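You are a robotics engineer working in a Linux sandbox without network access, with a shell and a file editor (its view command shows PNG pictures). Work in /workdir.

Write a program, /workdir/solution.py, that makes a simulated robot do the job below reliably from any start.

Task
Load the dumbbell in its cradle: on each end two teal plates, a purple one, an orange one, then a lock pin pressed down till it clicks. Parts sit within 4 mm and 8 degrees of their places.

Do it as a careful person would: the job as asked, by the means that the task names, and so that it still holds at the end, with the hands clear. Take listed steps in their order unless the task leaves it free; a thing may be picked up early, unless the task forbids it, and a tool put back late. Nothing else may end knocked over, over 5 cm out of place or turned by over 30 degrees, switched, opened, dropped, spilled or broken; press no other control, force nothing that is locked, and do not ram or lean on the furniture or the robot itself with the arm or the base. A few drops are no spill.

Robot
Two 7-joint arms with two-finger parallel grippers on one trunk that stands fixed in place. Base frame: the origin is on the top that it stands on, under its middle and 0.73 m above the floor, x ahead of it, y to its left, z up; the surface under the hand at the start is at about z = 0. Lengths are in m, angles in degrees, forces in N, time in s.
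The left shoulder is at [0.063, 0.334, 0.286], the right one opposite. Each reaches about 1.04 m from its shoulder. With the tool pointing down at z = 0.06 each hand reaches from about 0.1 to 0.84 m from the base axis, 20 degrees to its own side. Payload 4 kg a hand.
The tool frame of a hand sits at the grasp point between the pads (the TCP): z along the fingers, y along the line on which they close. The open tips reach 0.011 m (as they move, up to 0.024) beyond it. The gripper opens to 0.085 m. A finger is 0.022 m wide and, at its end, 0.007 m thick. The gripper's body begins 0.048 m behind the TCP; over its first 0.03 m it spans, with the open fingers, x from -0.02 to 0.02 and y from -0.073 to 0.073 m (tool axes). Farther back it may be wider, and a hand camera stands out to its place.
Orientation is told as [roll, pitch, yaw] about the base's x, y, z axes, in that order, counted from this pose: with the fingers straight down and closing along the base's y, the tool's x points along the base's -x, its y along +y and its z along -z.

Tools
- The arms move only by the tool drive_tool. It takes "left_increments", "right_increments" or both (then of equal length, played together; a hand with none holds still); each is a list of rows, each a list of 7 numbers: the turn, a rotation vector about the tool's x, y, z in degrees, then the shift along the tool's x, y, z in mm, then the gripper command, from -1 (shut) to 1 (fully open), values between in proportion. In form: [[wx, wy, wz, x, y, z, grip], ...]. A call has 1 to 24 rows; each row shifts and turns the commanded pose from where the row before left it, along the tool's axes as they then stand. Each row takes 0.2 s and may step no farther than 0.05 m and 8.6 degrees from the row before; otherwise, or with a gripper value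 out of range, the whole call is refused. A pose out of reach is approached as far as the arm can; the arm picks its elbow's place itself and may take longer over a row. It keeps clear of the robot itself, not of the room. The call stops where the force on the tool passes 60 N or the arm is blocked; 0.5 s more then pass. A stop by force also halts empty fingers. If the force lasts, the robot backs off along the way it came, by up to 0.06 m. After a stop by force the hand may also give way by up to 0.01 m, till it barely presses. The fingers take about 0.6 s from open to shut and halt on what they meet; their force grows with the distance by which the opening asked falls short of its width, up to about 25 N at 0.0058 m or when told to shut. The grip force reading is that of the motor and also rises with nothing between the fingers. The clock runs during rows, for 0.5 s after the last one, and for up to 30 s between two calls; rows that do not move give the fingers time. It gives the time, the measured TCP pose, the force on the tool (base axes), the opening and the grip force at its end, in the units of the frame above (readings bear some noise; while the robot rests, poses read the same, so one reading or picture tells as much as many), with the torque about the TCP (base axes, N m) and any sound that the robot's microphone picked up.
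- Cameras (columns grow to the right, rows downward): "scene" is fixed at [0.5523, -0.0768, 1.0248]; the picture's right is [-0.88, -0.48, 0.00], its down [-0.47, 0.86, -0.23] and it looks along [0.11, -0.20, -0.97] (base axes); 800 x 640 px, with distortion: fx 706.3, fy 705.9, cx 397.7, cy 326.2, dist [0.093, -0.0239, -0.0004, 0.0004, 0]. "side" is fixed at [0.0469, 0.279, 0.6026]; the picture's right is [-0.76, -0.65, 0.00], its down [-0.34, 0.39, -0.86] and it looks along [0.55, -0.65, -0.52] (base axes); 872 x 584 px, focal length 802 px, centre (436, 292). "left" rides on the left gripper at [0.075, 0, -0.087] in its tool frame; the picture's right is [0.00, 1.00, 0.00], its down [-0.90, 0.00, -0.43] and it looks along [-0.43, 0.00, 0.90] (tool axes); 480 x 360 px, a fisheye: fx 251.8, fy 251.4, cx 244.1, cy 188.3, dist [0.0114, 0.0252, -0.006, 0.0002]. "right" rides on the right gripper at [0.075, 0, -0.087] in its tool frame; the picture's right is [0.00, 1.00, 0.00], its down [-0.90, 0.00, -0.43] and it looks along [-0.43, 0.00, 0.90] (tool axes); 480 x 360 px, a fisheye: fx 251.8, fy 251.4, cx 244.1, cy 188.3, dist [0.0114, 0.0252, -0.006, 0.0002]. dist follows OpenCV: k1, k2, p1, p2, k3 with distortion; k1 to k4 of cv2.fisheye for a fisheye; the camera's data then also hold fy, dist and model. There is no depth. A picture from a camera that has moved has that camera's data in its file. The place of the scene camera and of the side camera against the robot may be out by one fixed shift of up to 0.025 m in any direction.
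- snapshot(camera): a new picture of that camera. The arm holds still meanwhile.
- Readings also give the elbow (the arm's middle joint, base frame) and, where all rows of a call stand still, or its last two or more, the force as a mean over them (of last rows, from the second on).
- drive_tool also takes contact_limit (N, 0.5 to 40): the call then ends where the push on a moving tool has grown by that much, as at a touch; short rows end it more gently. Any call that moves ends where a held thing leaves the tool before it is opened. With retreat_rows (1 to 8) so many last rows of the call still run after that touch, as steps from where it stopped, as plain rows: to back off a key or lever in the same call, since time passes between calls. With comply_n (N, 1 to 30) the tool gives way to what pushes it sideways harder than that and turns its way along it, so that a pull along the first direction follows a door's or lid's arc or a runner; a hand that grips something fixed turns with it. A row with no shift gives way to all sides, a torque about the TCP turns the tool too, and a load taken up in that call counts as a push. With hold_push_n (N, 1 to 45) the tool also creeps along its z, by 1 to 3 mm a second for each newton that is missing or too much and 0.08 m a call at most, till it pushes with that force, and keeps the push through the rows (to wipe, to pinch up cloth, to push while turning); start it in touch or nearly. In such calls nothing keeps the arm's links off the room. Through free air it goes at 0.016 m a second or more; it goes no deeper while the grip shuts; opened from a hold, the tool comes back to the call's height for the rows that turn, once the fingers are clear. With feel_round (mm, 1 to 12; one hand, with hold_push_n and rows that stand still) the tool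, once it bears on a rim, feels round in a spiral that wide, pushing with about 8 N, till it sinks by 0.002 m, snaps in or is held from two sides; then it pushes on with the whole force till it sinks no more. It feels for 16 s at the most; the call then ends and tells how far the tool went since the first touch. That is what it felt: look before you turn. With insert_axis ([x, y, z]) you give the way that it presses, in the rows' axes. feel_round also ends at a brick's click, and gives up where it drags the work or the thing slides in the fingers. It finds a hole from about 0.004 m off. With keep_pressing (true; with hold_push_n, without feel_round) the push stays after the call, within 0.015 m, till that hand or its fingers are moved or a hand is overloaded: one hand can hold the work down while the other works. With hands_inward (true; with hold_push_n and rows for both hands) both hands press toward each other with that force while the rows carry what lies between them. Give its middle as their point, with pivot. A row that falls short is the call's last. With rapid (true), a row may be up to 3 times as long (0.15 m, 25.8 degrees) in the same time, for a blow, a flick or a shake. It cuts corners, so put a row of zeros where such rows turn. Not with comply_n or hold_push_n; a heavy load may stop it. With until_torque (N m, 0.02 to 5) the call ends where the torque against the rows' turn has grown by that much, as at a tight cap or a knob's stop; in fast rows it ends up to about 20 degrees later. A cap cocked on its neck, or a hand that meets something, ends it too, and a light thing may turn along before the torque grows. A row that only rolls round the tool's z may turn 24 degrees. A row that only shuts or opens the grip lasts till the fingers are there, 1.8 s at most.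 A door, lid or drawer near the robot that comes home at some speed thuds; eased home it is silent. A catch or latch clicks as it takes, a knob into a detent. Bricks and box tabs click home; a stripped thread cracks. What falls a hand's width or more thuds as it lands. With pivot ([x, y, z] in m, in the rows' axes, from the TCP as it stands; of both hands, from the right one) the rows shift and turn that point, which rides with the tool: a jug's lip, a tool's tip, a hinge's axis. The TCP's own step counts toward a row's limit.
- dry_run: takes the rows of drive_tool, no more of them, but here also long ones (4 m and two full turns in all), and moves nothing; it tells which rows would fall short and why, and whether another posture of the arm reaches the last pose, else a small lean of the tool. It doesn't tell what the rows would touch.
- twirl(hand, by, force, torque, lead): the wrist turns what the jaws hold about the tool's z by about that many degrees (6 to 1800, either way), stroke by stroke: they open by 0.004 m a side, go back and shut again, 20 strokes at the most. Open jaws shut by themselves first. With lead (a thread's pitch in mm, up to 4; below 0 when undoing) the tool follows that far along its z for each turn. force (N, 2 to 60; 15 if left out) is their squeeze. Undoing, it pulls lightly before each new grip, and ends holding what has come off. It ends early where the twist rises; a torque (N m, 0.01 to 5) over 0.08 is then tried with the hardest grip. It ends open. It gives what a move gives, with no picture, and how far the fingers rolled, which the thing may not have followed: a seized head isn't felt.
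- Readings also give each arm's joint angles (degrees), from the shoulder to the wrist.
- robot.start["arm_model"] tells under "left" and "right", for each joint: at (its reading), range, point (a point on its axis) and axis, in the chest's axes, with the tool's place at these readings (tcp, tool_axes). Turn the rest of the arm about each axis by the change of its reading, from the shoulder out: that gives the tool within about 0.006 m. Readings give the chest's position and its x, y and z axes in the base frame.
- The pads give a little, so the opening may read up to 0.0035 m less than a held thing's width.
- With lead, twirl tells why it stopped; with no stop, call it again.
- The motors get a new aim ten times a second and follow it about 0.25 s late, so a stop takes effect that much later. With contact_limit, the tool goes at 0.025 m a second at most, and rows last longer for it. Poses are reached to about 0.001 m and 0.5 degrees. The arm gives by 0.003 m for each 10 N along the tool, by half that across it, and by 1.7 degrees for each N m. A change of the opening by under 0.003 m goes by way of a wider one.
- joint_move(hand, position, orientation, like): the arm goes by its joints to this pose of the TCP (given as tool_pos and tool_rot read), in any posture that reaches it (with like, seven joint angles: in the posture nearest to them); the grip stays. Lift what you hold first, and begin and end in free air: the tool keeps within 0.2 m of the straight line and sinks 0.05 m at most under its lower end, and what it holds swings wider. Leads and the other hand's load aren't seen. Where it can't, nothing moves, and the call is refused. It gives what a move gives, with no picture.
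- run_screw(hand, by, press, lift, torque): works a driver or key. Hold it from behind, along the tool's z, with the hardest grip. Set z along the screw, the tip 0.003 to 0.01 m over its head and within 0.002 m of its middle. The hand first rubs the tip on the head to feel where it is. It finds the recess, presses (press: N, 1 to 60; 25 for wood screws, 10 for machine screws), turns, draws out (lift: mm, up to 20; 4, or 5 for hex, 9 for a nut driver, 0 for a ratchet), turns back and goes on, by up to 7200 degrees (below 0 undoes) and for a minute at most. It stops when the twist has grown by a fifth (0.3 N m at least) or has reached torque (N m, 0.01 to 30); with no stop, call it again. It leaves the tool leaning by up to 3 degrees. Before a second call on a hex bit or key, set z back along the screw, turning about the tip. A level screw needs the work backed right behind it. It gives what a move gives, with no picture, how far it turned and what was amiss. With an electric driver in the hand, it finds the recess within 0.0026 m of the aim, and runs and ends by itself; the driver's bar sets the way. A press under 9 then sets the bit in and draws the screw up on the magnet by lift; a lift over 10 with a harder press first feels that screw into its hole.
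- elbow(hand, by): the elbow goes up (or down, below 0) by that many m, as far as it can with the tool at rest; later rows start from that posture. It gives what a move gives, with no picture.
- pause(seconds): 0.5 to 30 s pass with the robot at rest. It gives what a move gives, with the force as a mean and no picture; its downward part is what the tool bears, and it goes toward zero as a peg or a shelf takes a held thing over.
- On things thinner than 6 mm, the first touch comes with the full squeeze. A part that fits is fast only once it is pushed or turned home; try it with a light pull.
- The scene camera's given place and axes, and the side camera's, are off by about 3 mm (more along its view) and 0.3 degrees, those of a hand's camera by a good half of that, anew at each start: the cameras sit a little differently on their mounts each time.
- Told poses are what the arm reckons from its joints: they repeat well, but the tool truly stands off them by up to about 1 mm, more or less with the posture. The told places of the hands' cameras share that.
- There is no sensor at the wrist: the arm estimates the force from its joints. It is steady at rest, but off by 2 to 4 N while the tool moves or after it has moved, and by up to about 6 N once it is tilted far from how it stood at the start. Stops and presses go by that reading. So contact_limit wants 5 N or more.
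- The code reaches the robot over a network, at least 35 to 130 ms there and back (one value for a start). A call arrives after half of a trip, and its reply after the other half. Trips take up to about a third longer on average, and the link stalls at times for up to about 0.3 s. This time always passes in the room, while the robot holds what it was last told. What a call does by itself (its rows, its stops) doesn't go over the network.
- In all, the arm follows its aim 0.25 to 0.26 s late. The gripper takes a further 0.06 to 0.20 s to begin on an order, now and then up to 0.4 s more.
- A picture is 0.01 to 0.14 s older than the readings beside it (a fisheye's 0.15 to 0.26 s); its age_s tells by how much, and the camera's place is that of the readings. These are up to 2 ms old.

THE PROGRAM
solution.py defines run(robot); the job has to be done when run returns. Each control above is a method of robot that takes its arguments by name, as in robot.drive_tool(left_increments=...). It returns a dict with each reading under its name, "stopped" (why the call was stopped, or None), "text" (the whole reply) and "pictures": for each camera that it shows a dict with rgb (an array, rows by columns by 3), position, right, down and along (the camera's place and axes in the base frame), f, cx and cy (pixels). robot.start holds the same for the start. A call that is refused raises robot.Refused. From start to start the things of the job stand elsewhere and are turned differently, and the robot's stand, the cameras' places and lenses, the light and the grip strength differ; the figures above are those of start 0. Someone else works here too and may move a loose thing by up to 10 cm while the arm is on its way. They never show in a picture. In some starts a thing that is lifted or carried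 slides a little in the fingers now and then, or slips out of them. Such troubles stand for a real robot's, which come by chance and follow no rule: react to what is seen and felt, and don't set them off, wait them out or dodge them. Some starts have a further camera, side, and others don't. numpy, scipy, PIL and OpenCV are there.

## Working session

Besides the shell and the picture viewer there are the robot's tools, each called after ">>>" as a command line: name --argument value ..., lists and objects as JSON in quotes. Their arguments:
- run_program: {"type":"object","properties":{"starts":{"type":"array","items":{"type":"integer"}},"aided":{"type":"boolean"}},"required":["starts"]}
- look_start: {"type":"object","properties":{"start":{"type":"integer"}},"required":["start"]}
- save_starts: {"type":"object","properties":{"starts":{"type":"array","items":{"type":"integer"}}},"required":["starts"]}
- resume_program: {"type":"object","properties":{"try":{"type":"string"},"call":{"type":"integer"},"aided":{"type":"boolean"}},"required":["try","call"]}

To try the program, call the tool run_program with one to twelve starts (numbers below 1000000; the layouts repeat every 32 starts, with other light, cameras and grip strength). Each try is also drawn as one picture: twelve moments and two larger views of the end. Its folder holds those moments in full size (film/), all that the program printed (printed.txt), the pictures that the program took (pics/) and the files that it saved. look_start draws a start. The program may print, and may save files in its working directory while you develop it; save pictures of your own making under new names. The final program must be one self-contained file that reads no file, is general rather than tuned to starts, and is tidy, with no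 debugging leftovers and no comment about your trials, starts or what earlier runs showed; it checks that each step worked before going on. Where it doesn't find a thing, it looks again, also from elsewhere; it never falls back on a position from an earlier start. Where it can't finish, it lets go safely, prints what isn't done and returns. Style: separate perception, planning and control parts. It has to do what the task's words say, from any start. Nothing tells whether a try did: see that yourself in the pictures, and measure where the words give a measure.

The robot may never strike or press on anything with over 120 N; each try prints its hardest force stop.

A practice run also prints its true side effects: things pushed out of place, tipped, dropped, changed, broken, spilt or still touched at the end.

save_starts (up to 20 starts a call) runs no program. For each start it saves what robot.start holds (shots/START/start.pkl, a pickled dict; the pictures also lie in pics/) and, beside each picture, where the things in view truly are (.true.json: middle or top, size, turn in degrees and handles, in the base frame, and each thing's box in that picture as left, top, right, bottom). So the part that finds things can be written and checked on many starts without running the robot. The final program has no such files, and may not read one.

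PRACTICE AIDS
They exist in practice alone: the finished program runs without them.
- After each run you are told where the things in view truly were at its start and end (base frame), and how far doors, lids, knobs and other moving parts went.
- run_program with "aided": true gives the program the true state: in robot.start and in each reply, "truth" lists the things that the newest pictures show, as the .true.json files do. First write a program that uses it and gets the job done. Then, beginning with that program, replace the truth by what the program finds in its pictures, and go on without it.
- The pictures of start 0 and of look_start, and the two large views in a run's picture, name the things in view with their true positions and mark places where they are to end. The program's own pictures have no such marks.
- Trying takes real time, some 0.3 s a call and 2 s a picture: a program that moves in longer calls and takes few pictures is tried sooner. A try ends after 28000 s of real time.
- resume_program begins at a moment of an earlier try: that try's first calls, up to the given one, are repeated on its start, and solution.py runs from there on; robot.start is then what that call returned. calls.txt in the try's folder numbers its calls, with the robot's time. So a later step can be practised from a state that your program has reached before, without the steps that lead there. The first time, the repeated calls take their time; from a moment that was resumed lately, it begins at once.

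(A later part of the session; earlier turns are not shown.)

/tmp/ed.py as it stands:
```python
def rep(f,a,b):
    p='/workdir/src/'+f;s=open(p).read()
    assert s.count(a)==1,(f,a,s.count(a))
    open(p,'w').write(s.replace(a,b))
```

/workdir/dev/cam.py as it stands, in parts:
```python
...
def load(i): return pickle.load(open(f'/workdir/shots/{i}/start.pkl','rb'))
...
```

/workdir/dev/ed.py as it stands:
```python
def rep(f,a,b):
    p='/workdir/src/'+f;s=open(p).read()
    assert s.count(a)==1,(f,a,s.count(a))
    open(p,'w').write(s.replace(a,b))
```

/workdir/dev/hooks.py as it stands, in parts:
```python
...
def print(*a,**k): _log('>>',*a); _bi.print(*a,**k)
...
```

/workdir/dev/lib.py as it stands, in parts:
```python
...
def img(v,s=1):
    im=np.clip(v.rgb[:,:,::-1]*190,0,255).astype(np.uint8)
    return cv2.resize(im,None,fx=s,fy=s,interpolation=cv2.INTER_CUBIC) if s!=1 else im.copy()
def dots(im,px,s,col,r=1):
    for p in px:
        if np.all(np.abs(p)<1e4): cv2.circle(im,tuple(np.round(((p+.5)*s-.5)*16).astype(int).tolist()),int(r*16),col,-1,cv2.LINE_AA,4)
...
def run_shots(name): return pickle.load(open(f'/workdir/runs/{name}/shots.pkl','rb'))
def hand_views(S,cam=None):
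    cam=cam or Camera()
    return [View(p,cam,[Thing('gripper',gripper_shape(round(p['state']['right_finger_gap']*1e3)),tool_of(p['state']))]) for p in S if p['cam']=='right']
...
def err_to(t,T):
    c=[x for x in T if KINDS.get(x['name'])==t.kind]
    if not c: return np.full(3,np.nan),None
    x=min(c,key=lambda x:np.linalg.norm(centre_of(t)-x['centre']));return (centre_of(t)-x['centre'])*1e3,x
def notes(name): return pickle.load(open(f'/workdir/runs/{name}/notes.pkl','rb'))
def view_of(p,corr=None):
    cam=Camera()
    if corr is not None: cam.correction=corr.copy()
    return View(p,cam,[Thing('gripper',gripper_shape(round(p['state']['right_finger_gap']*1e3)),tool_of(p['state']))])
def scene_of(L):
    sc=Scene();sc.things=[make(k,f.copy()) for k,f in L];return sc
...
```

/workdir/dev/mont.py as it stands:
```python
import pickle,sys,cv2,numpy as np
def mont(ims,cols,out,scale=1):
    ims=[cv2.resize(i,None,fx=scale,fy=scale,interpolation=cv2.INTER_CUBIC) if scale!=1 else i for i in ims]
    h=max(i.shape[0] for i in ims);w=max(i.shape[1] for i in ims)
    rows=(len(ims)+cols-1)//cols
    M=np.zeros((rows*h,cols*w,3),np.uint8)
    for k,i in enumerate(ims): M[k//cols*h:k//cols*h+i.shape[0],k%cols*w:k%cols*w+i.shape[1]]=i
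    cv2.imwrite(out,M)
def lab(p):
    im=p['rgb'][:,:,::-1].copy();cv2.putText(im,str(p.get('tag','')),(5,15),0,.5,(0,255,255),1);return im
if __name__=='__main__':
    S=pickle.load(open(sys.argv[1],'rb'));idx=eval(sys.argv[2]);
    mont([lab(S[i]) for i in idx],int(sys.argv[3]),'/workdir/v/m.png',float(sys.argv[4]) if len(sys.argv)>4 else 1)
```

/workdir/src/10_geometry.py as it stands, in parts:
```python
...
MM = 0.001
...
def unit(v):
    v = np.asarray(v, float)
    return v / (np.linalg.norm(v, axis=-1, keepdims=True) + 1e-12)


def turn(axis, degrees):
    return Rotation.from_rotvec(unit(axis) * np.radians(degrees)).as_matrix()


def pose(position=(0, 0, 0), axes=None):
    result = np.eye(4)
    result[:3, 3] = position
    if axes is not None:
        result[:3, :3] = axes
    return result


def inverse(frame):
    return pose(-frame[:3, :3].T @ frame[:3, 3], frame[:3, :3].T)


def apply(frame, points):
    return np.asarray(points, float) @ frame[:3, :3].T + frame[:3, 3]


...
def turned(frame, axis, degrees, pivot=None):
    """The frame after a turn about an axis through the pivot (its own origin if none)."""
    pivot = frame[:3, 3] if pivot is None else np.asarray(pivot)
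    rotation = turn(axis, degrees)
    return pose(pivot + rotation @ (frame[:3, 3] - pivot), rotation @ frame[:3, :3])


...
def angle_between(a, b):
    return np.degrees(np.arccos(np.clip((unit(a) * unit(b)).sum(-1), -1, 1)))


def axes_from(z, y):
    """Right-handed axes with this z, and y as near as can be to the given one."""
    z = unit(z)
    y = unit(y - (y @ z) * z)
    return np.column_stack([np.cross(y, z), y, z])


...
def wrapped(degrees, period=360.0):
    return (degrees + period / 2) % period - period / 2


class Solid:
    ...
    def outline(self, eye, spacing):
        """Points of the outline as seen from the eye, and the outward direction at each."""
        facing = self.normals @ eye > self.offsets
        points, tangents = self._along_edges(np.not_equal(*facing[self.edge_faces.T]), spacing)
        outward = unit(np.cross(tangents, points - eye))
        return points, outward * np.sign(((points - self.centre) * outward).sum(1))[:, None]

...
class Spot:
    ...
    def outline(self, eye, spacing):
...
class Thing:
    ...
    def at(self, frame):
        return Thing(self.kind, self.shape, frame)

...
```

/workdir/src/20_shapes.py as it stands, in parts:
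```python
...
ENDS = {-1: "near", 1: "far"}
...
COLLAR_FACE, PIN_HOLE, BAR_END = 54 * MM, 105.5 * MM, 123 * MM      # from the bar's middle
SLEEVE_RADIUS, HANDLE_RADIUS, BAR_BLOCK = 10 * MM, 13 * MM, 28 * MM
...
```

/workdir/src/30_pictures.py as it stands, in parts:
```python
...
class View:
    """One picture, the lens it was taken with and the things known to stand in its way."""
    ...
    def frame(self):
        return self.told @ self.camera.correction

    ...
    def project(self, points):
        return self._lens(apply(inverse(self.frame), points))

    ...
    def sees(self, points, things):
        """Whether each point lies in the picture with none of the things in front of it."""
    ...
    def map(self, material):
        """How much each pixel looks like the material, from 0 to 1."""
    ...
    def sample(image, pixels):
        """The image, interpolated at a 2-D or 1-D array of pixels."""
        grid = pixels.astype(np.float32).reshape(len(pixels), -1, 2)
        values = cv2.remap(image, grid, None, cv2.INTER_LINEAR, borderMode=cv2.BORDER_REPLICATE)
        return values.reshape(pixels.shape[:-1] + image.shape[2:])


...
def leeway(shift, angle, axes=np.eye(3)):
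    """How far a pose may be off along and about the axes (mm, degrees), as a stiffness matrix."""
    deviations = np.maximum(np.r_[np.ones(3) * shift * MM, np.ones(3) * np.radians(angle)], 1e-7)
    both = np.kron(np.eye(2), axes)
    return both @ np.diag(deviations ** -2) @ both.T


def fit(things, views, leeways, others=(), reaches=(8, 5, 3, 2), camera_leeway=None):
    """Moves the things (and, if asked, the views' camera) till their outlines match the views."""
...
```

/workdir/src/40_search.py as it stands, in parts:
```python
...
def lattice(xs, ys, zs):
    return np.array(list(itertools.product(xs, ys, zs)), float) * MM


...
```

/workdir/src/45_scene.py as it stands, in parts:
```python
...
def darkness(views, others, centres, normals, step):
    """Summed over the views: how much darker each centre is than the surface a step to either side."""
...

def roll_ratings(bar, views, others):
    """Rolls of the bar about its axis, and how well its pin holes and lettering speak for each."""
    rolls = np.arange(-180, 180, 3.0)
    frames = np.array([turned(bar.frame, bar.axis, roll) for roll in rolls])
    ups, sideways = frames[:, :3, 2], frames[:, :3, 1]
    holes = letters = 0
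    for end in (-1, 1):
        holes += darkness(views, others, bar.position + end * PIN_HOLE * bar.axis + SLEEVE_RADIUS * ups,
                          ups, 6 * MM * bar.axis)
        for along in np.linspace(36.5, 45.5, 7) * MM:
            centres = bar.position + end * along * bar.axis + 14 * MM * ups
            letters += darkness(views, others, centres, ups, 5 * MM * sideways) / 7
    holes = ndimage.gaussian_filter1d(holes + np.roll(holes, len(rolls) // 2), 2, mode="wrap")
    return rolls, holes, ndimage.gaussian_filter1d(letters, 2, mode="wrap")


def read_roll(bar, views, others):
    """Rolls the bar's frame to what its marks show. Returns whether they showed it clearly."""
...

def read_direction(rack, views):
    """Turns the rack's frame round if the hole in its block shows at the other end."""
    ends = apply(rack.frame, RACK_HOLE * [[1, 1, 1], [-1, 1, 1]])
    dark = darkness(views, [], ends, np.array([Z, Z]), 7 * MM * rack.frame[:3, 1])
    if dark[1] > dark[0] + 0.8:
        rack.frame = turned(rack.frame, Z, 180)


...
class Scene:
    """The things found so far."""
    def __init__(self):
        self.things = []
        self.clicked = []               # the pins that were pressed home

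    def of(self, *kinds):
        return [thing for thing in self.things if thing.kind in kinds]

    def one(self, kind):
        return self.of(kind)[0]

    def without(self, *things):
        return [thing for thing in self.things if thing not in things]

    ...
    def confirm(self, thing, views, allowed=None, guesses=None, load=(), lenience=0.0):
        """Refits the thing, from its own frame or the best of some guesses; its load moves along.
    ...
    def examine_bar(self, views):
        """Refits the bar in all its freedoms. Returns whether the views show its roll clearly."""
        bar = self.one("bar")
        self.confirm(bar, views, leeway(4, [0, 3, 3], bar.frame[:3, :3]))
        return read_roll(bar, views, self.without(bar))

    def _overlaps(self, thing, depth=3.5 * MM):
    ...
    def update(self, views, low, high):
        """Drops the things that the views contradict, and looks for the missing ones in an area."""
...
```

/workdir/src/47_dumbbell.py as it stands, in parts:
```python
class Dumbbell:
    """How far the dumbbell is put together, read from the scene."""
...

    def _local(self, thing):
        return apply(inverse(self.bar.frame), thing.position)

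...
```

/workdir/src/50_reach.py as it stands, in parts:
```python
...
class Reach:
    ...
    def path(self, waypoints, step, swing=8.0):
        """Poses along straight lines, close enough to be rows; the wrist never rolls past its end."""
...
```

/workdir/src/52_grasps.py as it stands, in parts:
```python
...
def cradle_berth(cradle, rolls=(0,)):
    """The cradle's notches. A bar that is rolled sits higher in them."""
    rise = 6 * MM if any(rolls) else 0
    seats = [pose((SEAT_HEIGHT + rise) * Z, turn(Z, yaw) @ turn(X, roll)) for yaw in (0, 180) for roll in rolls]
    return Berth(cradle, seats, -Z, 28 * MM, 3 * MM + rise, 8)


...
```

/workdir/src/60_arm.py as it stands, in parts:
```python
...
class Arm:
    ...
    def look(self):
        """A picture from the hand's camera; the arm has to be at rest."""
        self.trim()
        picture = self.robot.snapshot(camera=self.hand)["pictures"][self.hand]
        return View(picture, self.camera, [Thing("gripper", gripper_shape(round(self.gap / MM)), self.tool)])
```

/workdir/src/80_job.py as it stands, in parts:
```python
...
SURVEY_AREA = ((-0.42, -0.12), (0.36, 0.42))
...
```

```bash
cd /workdir && export OMP_NUM_THREADS=1 OPENBLAS_NUM_THREADS=1; python3 - <<'E'
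exec(open('/workdir/dev/ed.py').read())
s=open('/workdir/src/45_scene.py').read()
a=s.index('def roll_ratings');b=s.index('def read_direction')
s=s[:a]+'''def hole_roll(bar, views, others):
    """The least turn about its axis that brings the bar's pin holes to where the views show them.

    None if they show no holes.
    """
    rolls = np.arange(-180, 180, 3.0)
    ups = np.array([turn(bar.axis, roll) @ bar.frame[:3, 2] for roll in rolls])
    dark = sum(darkness(views, others, bar.position + end * PIN_HOLE * bar.axis + SLEEVE_RADIUS * ups,
                        ups, 6 * MM * bar.axis) for end in ENDS)
    dark = ndimage.gaussian_filter1d(dark + np.roll(dark, len(rolls) // 2), 2, mode="wrap")
    return wrapped(rolls[dark.argmax()], 180) if dark.max() > 0.4 else None


def unevenness(bar, views, others):
    """How uneven the sides and the bottoms of the bar's blocks look.

    They are plain if the bar's frame is the right way up; if not, they show a chamfer or the lettering.
    """
    total = 0.0
    for view, end in itertools.product(views, ENDS):
        xs, side, bottom = end * np.linspace(36, 46, 8), np.linspace(-4, 12, 9), np.linspace(-4, 4, 7)
        for normal, face in ((Y, lattice(xs, [14], side)), (-Y, lattice(xs, [-14], side)),
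                             (-Z, lattice(xs, bottom, [-14]))):
            points = apply(bar.frame, face)
            facing = unit(view.eye - points.mean(0)) @ bar.frame[:3, :3] @ normal
            seen = view.sees(points, [*others, *view.blockers])
            if facing > 0.6 and seen.mean() > 0.7:
                light = View.sample(view.map("light"), view.project(points[seen]))
                total += np.minimum(np.abs(light - np.median(light)), 0.2).mean()
    return total


'''+s[b:]
open('/workdir/src/45_scene.py','w').write(s)
E
cat > dev/t_roll2.py <<'E'
exec(open('/workdir/dev/lib.py').read())
TS=pickle.load(open('/workdir/v/truth_scenes.pkl','rb'))
for run in sys.argv[1:]:
    S=run_shots(run)
    if os.path.exists(f'/workdir/runs/{run}/notes.pkl') and run[:3]>'009':
        N=notes(run);sets=[[1,2,3,4,5,6]]
        L=open(f'/workdir/runs/{run}/log.txt').read().split('\n');last=None;k=0
        for l in L:
            if ' shot ' in l: last=int(l.split()[2])
            if 'examine_bar' in l and last>7 and k<2: sets.append([last-1,last]);k+=1
        C=[]
        for idx in sets:
            n=[n for n in N if n[1]>=idx[-1]+1 and n[0]=='step'][0]
            C.append((idx[0],scene_of(n[2]),[view_of(S[i],n[3]) for i in idx],err_to(scene_of(n[2]).one('bar'),S[idx[0]]['truth'])[1]['tilt']))
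    else:
        V=hand_views(S)[:6];sc=Scene();c=[f for k,f in TS[int(run.split('start')[1])] if k=='cradle'][0]
        sc.update(V,*(c[:2,3]+x for x in SURVEY_AREA))
        if not sc.of('bar'): print(run,'no bar');continue
        b=sc.one('bar');sc.confirm(b,V,leeway(4,[0,3,3],b.frame[:3,:3]))
        C=[(0,sc,V,round(angle_between([f for k,f in TS[int(run.split('start')[1])] if k=='bar'][0][:3,2],Z)))]
    for i,sc,V,tr in C:
        b=sc.one('bar');O=sc.without(b);r=hole_roll(b,V,O)
        if r is not None: b.frame=turned(b.frame,b.axis,r)
        print(run[4:],i,'roll %.0f'%Dumbbell(sc).roll,r,'true',tr,'as is %.2f flipped %.2f'%(unevenness(b,V,O),unevenness(b.at(turned(b.frame,b.axis,180)),V,O)))
E
python3 dev/t_roll2.py 013_start{1,2,3,4,5,7,9} & python3 dev/t_roll2.py 009_start{14,15,19,23,31} 008_start{3,31} ; wait
```

```text
start1 1 roll 0 0.0 true 0 as is 0.00 flipped 0.65
start1 9 roll 0 0.0 true 0 as is 0.00 flipped 0.30
start2 1 roll 1 0.0 true 1 as is 0.00 flipped 0.57
start2 9 roll 0 0.0 true 0 as is 0.00 flipped 0.26
start3 1 roll 105 6.0 true 79 as is 1.03 flipped 0.31
start3 7 roll 99 0.0 true 79 as is 0.18 flipped 0.08
start3 11 roll 87 0.0 true 88 as is 0.29 flipped 0.13
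start4 1 roll 6 0.0 true 11 as is 0.05 flipped 0.88
start4 9 roll 0 0.0 true 0 as is 0.00 flipped 0.37
start5 1 roll 1 0.0 true 1 as is 0.15 flipped 0.92
start5 12 roll 0 0.0 true 0 as is 0.00 flipped 0.29
start7 1 roll 3 0.0 true 0 as is 0.00 flipped 0.43
start7 9 roll 0 0.0 true 0 as is 0.00 flipped 0.29
start9 1 roll 0 0.0 true 0 as is 0.00 flipped 0.78
start9 9 roll 0 0.0 true 0 as is 0.00 flipped 0.29Traceback (most recent call last):
  File "/workdir/dev/t_roll2.py", line 16, in <module>
    V=hand_views(S)[:6];sc=Scene();c=[f for k,f in TS[int(run.split('start')[1])] if k=='cradle'][0]
                                            ^^^
ValueError: too many values to unpack (expected 2)
```

```bash
cd /workdir && export OMP_NUM_THREADS=1 OPENBLAS_NUM_THREADS=1; python3 - <<'E'
exec(open('/workdir/dev/ed.py').read())
rep('45_scene.py','0.2).mean()\n','0.2).mean() - 0.04\n')
import pickle
exec(open('/workdir/dev/lib.py').read())
T=pickle.load(open('/workdir/v/truth_scenes.pkl','rb'));print(type(T),type(T[0]),str(T[0])[:300])
E
sed -n 1,30p dev/t_plan.py
```

```text
<class 'list'> <class 'tuple'> ([('cradle', array([[ 9.99999905e-01,  4.36751332e-04,  0.00000000e+00,
         5.39967941e-01],
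       [-4.36751332e-04,  9.99999905e-01,  0.00000000e+00,
        -4.15028164e-01],
       [ 0.00000000e+00,  0.00000000e+00,  1.00000000e+00,
         0.00000000e+00],
       [ 0.00000000e+00,  0.0000
exec(open('/workdir/dev/lib.py').read())
import time
R=pickle.load(open('/workdir/v/truth_scenes.pkl','rb'))
def desc(r,t): 
    l,y=r._lean_and_yaw(t);return 'y%.0f l%.0f s%.0f'%(y,lean_of(t),np.linalg.norm(r.span(t))*1e3)
def one(a):
    s,sign=a
    sc=Scene();sc.things=[make(k,f) for k,f in R[s][0]]
    if not sc.of('rest'): sc.things.append(make('rest',pose([.54,-.285,0])))
    bar=sc.one('bar');t=R[s][1][0]
    if t>20: bar.frame=turned(bar.frame,bar.axis,sign*t)
    reach=Reach(load(s),'right');ag=Agenda(reach,sc);out=[];T0=time.time();here=pose([.4,-.3,.25],downward(180))
    for n in range(45):
        t0=time.time();st=None
        for m in MARGINS:
            st=next(filter(None,ag._options(ag.planner(m))),None)
            if st: break
        dt=time.time()-t0
        if st is None: break
        flag=(' M%.1f'%(m*1e3) if m<.002 else '')+(' [%.0fs]'%dt if dt>2.5 else '')
        P=ag.planner()
        if isinstance(st,Transfer):
            p=st.placement;a=st.thing.frame@st.grasp.stance;f=p.berth.frame(p.seat,p.short)
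            if not P.route(here,reach.backed(a,HOVER),st.grasp.opening): flag+=' NOROUTE'
            txt='%s>%s(%s|%s sh%.0f c%.1f)'%(st.thing.kind,p.berth.host.kind,desc(reach,a),desc(reach,f@st.grasp.hold),p.short*1e3,st.grasp.cost)
            here=reach.backed(f@st.grasp.hold,RETREAT)
            st.thing.frame=f
            if st.thing.kind=='pin' and p.berth.host.kind!='bench': st.thing.frame=p.berth.frame(p.seat,.005*(p.berth.host.kind=='bar'))
            if st.thing.kind=='bar' and Dumbbell(sc).seated: st.thing.frame=shifted(sc.one('cradle').frame,SEAT_HEIGHT*Z)
            if st.thing.kind in PLATE_RADIUS and not VERB and not flag: txt=st.thing.kind[0]+'%.0f'%(lean_of(a)/10)
```

```bash
cd /workdir && export OMP_NUM_THREADS=1 OPENBLAS_NUM_THREADS=1; sed -i "s/TS\[int(run.split('start')\[1\])\] if k=='cradle'/TS[int(run.split('start')[1])][0] if k=='cradle'/; s/round(angle_between(\[f for k,f in TS\[int(run.split('start')\[1\])\] if k=='bar'\]\[0\]\[:3,2\],Z))/TS[int(run.split('start')[1])][1][0]/" dev/t_roll2.py; python3 dev/t_roll2.py 013_start{1,3,4} 008_start3 008_start31 & python3 dev/t_roll2.py 009_start{14,15,19,23,31} ; wait; python3 -c "
import pickle
R=pickle.load(open('/workdir/v/truth_scenes.pkl','rb'))
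print([(i,r[1][0]) for i,r in enumerate(R) if r[1][0]>3])"; sed -n 30,60p dev/t_plan.py
```

```text
start1 1 roll 0 0.0 true 0 as is 0.00 flipped 0.21
start1 9 roll 0 0.0 true 0 as is 0.00 flipped 0.14
start3 1 roll 105 6.0 true 79 as is 0.67 flipped -0.01
start3 7 roll 99 0.0 true 79 as is 0.06 flipped -0.00
start3 11 roll 87 0.0 true 88 as is 0.13 flipped -0.03
start4 1 roll 6 0.0 true 11 as is 0.01 flipped 0.44
start4 9 roll 0 0.0 true 0 as is 0.00 flipped 0.21
start3 0 roll 69 -69.0 true 79 as is 0.09 flipped 1.22
start31 0 roll 3 3.0 true 0 as is 0.00 flipped 0.03
start14 0 roll 6 6.0 true 163 as is 0.02 flipped 0.08
start15 0 roll 63 -63.0 true 79 as is 0.21 flipped 0.66
start19 0 roll 0 0.0 true 0 as is 0.00 flipped 0.44
start23 0 roll 0 0.0 true 0 as is 0.00 flipped 0.29
start31 0 roll 0 0.0 true 0 as is 0.00 flipped 0.13
[(3, 79), (4, 11), (14, 163), (15, 79), (16, 45), (17, 5), (18, 4)]
            if st.thing.kind in PLATE_RADIUS and not VERB and not flag: txt=st.thing.kind[0]+'%.0f'%(lean_of(a)/10)
            elif not VERB and not flag and max(lean_of(a),lean_of(f@st.grasp.hold))<5 and st.grasp.cost<1: txt='%s>%s'%(st.thing.kind,p.berth.host.kind)
        elif isinstance(st,Haul):
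            d=st.goal[:3,3]-st.rack.position;txt='HAUL%s'%(d[:2]*1e3).round();a=st.rack.frame@st.grasp.stance
            if not P.route(here,reach.backed(a,HOVER),st.grasp.opening): flag+=' NOROUTE'
            if not ag.rack_homes: ag.rack_homes.append(st.rack.frame)
            for x in [*sc.riders(st.rack),st.rack]: x.frame=shifted(x.frame,d)
            here=reach.backed(shifted(a,d),RETREAT)
        else:
            if not P.route(here,reach.backed(st.start,HOVER),st.opening): flag+=' NOROUTE'
            D=Dumbbell(sc);here=reach.backed(st.end,HOVER);txt='.' if not flag else '.(%s)'%desc(reach,st.start)
            for e in ENDS:
                if st.thing in D.plates(e): st.thing.frame=shifted(st.thing.frame,-e*D.looseness(e)*D.bar.axis)
                if st.thing is D.pin(e): st.thing.frame=shifted(st.thing.frame,-D.pin_rise(e)*Z)
        out.append(txt+flag)
    print(s,sign,'t%.0f'%(time.time()-T0),'UNDONE %s'%ag.undone()[:2] if ag.undone() else 'ok',' '.join(out),flush=True)
VERB='-v' in sys.argv
S=[int(x) for x in sys.argv[1:] if x!='-v'] or range(32)
from multiprocessing import Pool
J=[(s,g) for s in S for g in ((1,-1) if R[s][1][0]>20 else (1,))]
if len(J)==1:
    import cProfile,pstats;cProfile.run("one(J[0])","/tmp/prof");pstats.Stats("/tmp/prof").sort_stats("cumtime").print_stats(22)
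else:
    with Pool(2) as P: P.map(one,J,1)
```

```bash
cd /workdir && grep -n -E "STEP|Setback|left the tool|heard" runs/013_start5/log.txt | sed -E "s/q \[[^]]*\]//; s/, /,/g" | cut -c1-200; n=$(grep -n "left the tool" runs/013_start5/log.txt | head -1 | cut -d: -f1); sed -n "$((n-5)),$((n))p" runs/013_start5/log.txt | sed -E "s/q \[[^]]*\]//; s/, /,/g" | cut -c1-170;  n=$(grep -n "slipped out" runs/013_start5/log.txt | head -1 | cut -d: -f1); sed -n "$((n-13)),$((n+2))p" runs/013_start5/log.txt | sed -E "s/q \[[^]]*\]//; s/, /,/g" | cut -c1-170; grep SURVEY runs/013_start5/log.txt | sed -E "s/, /,/g" | cut -c1-420 | sed -n 2,3p
```

```text
28:STEP Transfer pin [427.1,-370.3,34.3] -> rack y255 l1|y231 l0 short 8 cost 0.0 cpu 18
50:STEP Transfer bar [715.1,-368.5,21.0] -> cradle y194 l1|y180 l0 short 0 cost 0.0 cpu 19
79:STEP Transfer teal [372.9,-258.3,54.5] -> bar y276 l10|y270 l0 short 19 cost 0.0 cpu 20
102:STEP Stroke teal [461.1,-415.3,58.0]  cpu 20
114:STEP Transfer teal [657.4,-211.2,54.3] -> bar y267 l0|y270 l0 short 19 cost 0.0 cpu 21
138:STEP Stroke teal [621.8,-415.4,58.0]  cpu 21
150:STEP Transfer teal [283.0,-267.4,54.3] -> bar y276 l30|y270 l0 short 21 cost 0.0 cpu 21
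174:STEP Stroke teal [448.0,-415.2,58.0]  cpu 22
186:STEP Transfer teal [792.2,-218.3,54.4] -> bar y267 l21|y270 l0 short 21 cost 2.5 cpu 22
210:STEP Stroke teal [632.7,-415.3,58.0]  cpu 23
222:STEP Transfer purple [327.8,-262.7,44.5] -> bar y276 l20|y270 l0 short 21 cost 0.0 cpu 23
234:  [162] drive 5  t 279.4 [401.3,-415.6,154.8] [-0.2,-0.3,-90.0] F [-0.9,0.3,-0.7] gap 0.0 16.4  stopped in row 1 (right hand): the held thing left the tool; the commanded pose is now the measured 
235:>> Setback: the right arm was stopped: stopped in row 1 (right hand): the held thing left the tool; the commanded pose is now the measured one.
272:STEP Transfer purple [398.1,-403.2,34.7] -> bar y100 l44|y270 l3 short 21 cost 0.0 cpu 29
297:STEP Stroke purple [434.9,-415.3,58.0]  cpu 29
309:STEP Transfer purple [702.9,-213.8,44.6] -> bar y267 l0|y270 l0 short 21 cost 0.0 cpu 30
326:  [222] drive 12 {'contact_limit': 15} t 381.3 [675.3,-414.9,99.9] [0.3,-0.2,-90.0] F [0.4,2.0,-0.2] gap 0.0 19.1  stopped in row 1 (right hand): the held thing left the tool; the commanded pose i
328:>> Setback: the purple plate slipped out of the fingers.
366:>> Setback: no way was found to go on.
401:>> Setback: no way was found to go on.
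    feel short -1.1
  [158] drive 1  t 273.9 [326.4,-249.6,80.2] [-0.2,-19.9,-84.5] F [-0.1,0.5,1.7] gap 10.0 22.5  
  [159] drive 3  t 275.1 [326.3,-249.2,110.5] [-0.2,-19.8,-84.5] F [0.5,1.3,-3.0] gap 10.0 22.9  
  [160] drive 2  t 276.1 [326.4,-249.2,155.4] [-0.4,-20.1,-84.4] F [1.1,3.1,-2.4] gap 10.0 22.5  
  [161] drive 10  t 278.6 [401.5,-415.4,155.6] [-0.2,-0.1,-90.0] F [0.2,1.8,0.8] gap 0.0 16.8  
  [162] drive 5  t 279.4 [401.3,-415.6,154.8] [-0.2,-0.3,-90.0] F [-0.9,0.3,-0.7] gap 0.0 16.4  stopped in row 1 (right hand): the held thing left the tool; the commanded
  [214] drive 15 {'contact_limit': 10} t 371.3 [703.8,-214.0,83.3] [-0.1,0.1,-93.1] F [0.4,1.8,0.8] gap 24.8 0.0  
    feel short -0.2
  [215] drive 1  t 372.3 [703.5,-214.1,83.8] [-0.2,0.1,-93.1] F [-0.4,-0.4,0.6] gap 10.0 23.0  
  [216] drive 3  t 373.4 [703.3,-214.1,114.0] [-0.1,0.1,-93.1] F [1.2,0.6,-2.6] gap 10.0 22.2  
  [217] drive 2  t 374.4 [703.3,-214.0,157.7] [-0.6,-0.1,-93.1] F [-1.0,0.8,-3.3] gap 10.0 23.2  
  [218] drive 12  t 377.4 [675.1,-416.1,158.4] [-0.2,0.1,-90.2] F [0.5,1.0,-1.4] gap 10.0 22.5  
  [219] drive 5  t 378.9 [675.2,-415.1,110.1] [-0.1,0.1,-90.0] F [0.6,0.2,-1.2] gap 10.0 23.0  
  [220] shot 42 right
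    confirm purple True a0.97/71 moved [0.3,-0.2,-1.6] 0.3deg err [0.5,-0.3,-1.5] tilt 90
    confirm bar True a0.76/71 moved [0.8,0.3,0.0] 0.0deg err [0.8,-0.2,0.0] tilt 0
  [221] drive 4  t 380.6 [675.3,-414.9,99.7] [0.3,-0.2,-90.0] F [-0.3,0.4,1.9] gap 0.0 18.8  
  [222] drive 12 {'contact_limit': 15} t 381.3 [675.3,-414.9,99.9] [0.3,-0.2,-90.0] F [0.4,2.0,-0.2] gap 0.0 19.1  stopped in row 1 (right hand): the held thing left the 
    feel short 34.0
>> Setback: the purple plate slipped out of the fingers.
  [223] drive 1  t 382.5 [675.3,-414.8,99.7] [0.3,-0.2,-90.0] F [-0.2,2.1,0.8] gap 8.0 0.0  
  [224] drive 8  t 384.7 [674.7,-414.2,159.9] [0.3,-0.2,-90.0] F [0.3,0.4,-1.2] gap 8.0 0.0  
SURVEY missing [] cradle [540,-415,0]  | rack [328,-263,0]  | rack [703,-214,0]  | teal [478,-415,58]  | teal [466,-415,58]  | teal [599,-415,58]  | teal [610,-415,58]  | purple [703,-214,45]  | orange [748,-216,38]  | orange [238,-272,38]  | bar [538,-415,59] ax[1.0,-0.0,0.0] | rest [540,-306,0]  | pin [619,-289,34] ax[-0.0,0.01,-1.0] | pin [417,-253,46] ax[-0.0,-0.0,-1.0] | purple [398,-403,35]  cpu 29
SURVEY missing [] cradle [540,-415,0]  | rack [328,-263,0]  | rack [703,-214,0]  | teal [478,-415,58]  | teal [466,-415,58]  | teal [598,-415,58]  | teal [610,-415,58]  | orange [747,-217,38]  | orange [238,-272,38]  | bar [538,-415,59] ax[1.0,-0.0,0.0] | rest [540,-305,0]  | pin [619,-289,34] ax[-0.01,0.01,-1.0] | pin [416,-254,46] ax[0.0,0.0,-1.0] | purple [456,-415,58]  | purple [674,-414,36]  cpu 35
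```

```bash
cd /workdir && export OMP_NUM_THREADS=1 OPENBLAS_NUM_THREADS=1
python3 - <<'E'
exec(open('/workdir/dev/ed.py').read())
rep('45_scene.py','''        """Refits the bar in all its freedoms. Returns whether the views show its roll clearly."""
        bar = self.one("bar")
        self.confirm(bar, views, leeway(4, [0, 3, 3], bar.frame[:3, :3]))
        return read_roll(bar, views, self.without(bar))
''','''        """Refits the bar in all its freedoms. Returns whether it is clear by now where its top is."""
        bar = self.one("bar")
        others = self.without(bar)
        self.confirm(bar, views, leeway(4, [0, 3, 3], bar.frame[:3, :3]))
        roll = hole_roll(bar, views, others)
        if roll is None:
            return False
        bar.frame = turned(bar.frame, bar.axis, roll)
        both = [bar.at(turned(bar.frame, bar.axis, half)) for half in (0, 180)]
        for trial in both:
            fit([trial], views, [leeway(0.3, [10, 0, 0], trial.frame[:3, :3])], others, (4, 3, 2))
        odds = self.top_odds.get(bar, 0) + unevenness(both[1], views, others) - unevenness(both[0], views, others)
        odds += Dumbbell(self).top_odds_by_height()
        bar.frame, self.top_odds[bar] = both[int(odds < 0)].frame, abs(odds)
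        return abs(odds) > 0.25
''')
rep('45_scene.py','''        self.clicked = []               # the pins that were pressed home
''','''        self.clicked = []               # the pins that were pressed home
        self.top_odds = {}              # for a bar: how much speaks for its frame being the right way up
''')
rep('47_dumbbell.py','''    def _local(self, thing):''','''    def top_odds_by_height(self):
        """The notches take the bar only with its top up; upside down it stays high on them."""
        if not self.in_cradle or abs(wrapped(self.roll, 180)) > 10 or 3 * MM < self.offset[2] < 6.5 * MM:
            return 0
        return 10 if (self.offset[2] < 5 * MM) == (self.roll < 90) else -10

    def _local(self, thing):''')
rep('52_grasps.py','''    rise = 6 * MM if any(rolls) else 0
''','''    rise = 7 * MM if any(rolls) else 0
''')
rep('52_grasps.py','28 * MM, 3 * MM + rise, 8)','28 * MM, 10 * MM - rise / 2, 8)')
E
cat > dev/t_roll2.py <<'E'
exec(open('/workdir/dev/lib.py').read())
TS=pickle.load(open('/workdir/v/truth_scenes.pkl','rb'))
for run in sys.argv[1:]:
    S=run_shots(run)
    if os.path.exists(f'/workdir/runs/{run}/notes.pkl') and run[:3]>'009':
        N=notes(run);sets=[[1,2,3,4,5,6]]
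        L=open(f'/workdir/runs/{run}/log.txt').read().split('\n');last=None;k=0
        for l in L:
            if ' shot ' in l: last=int(l.split()[2])
            if 'examine_bar' in l and last>7 and k<2: sets.append([last-1,last]);k+=1
        C=[]
        for idx in sets:
            n=[n for n in N if n[1]>=idx[-1]+1 and n[0]=='step'][0]
            C.append((idx[0],scene_of(n[2]),[view_of(S[i],n[3]) for i in idx],err_to(scene_of(n[2]).one('bar'),S[idx[0]]['truth'])[1]['tilt']))
    else:
        V=hand_views(S)[:6];sc=Scene();c=[f for k,f in TS[int(run.split('start')[1])][0] if k=='cradle'][0]
        sc.update(V,*(c[:2,3]+x for x in SURVEY_AREA))
        if not sc.of('bar'): print(run,'no bar');continue
        C=[(0,sc,V,TS[int(run.split('start')[1])][1][0])]
    for i,sc,V,tr in C:
        b=sc.one('bar');r=sc.examine_bar(V)
        print(run[4:],i,'roll %.0f'%Dumbbell(sc).roll,r,'true',tr,'odds %.2f'%sc.top_odds.get(b,0))
E
python3 dev/t_roll2.py 013_start{1,3,4,2} 008_start3 008_start31 & python3 dev/t_roll2.py 009_start{14,15,19,23,31} ; wait
```

```text
start1 1 roll 1 False true 0 odds 0.22
start1 9 roll 0 True true 0 odds 10.14
start3 1 roll 80 True true 79 odds 0.65
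start3 7 roll 80 False true 79 odds 0.07
start3 11 roll 88 False true 88 odds 0.20
start4 1 roll 10 True true 11 odds 0.44
start4 9 roll 1 True true 0 odds 10.21
start2 1 roll 1 False true 1 odds 0.19
start2 9 roll 0 True true 0 odds 10.10
start3 0 roll 80 True true 79 odds 0.92
start31 0 roll 3 False true 0 odds 0.03
start14 0 roll 8 False true 163 odds 0.03
start15 0 roll 65 True true 79 odds 0.48
start19 0 roll 1 True true 0 odds 0.44
start23 0 roll 0 True true 0 odds 0.29
start31 0 roll 1 False true 0 odds 0.13
```

```bash
cd /workdir && export OMP_NUM_THREADS=1 OPENBLAS_NUM_THREADS=1; cat > dev/v10.py <<'E'
exec(open('/workdir/dev/lib.py').read())
TS=pickle.load(open('/workdir/v/truth_scenes.pkl','rb'));ims=[]
for run in sys.argv[1:]:
    S=run_shots(run);V=hand_views(S)[:6];sc=Scene();c=[f for k,f in TS[int(run.split('start')[1])][0] if k=='cradle'][0]
    sc.update(V,*(c[:2,3]+x for x in SURVEY_AREA));sc.examine_bar(V);b=sc.one('bar');col=[]
    print(b.position,b.frame[:3,:3].round(2),[f[:3,3] for k,f in TS[int(run.split('start')[1])][0] if k=='bar'])
    for v in V:
        ax=axes_from(v.eye-b.position,np.cross(v.eye-b.position,b.axis));F=pose(b.position,ax)
        xs=np.arange(-135,135,.35);ys=np.arange(25,-25,-.35);A,B=np.meshgrid(xs,ys)
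        im=img(v,4)
        for sp in b.shape.spots: dots(im,v.project(apply(b.frame,sp.outline(apply(inverse(b.frame),v.eye),MM)[0])),4,(0,255,255),.7)
        px=((v.project(apply(F,np.stack([A,B,0*A],-1)*MM))+.5)*4-.5).astype(np.float32)
        col.append(cv2.remap(im,px,None,cv2.INTER_LINEAR))
    ims.append(np.vstack(col))
cv2.imwrite('/workdir/v/a.png',np.hstack(ims))
E
python3 dev/v10.py 009_start14 009_start15
```

```text
[ 0.41884324 -0.34483893  0.0206719 ] [[ 0.88 -0.48  0.07]
 [ 0.48  0.87 -0.12]
 [-0.01  0.14  0.99]] [array([ 0.419, -0.344,  0.02 ])]
[ 0.57112347 -0.33672176  0.02077331] [[ 0.99 -0.08 -0.09]
 [ 0.11  0.42  0.9 ]
 [-0.03 -0.9   0.43]] [array([ 0.571, -0.336,  0.02 ])]
```

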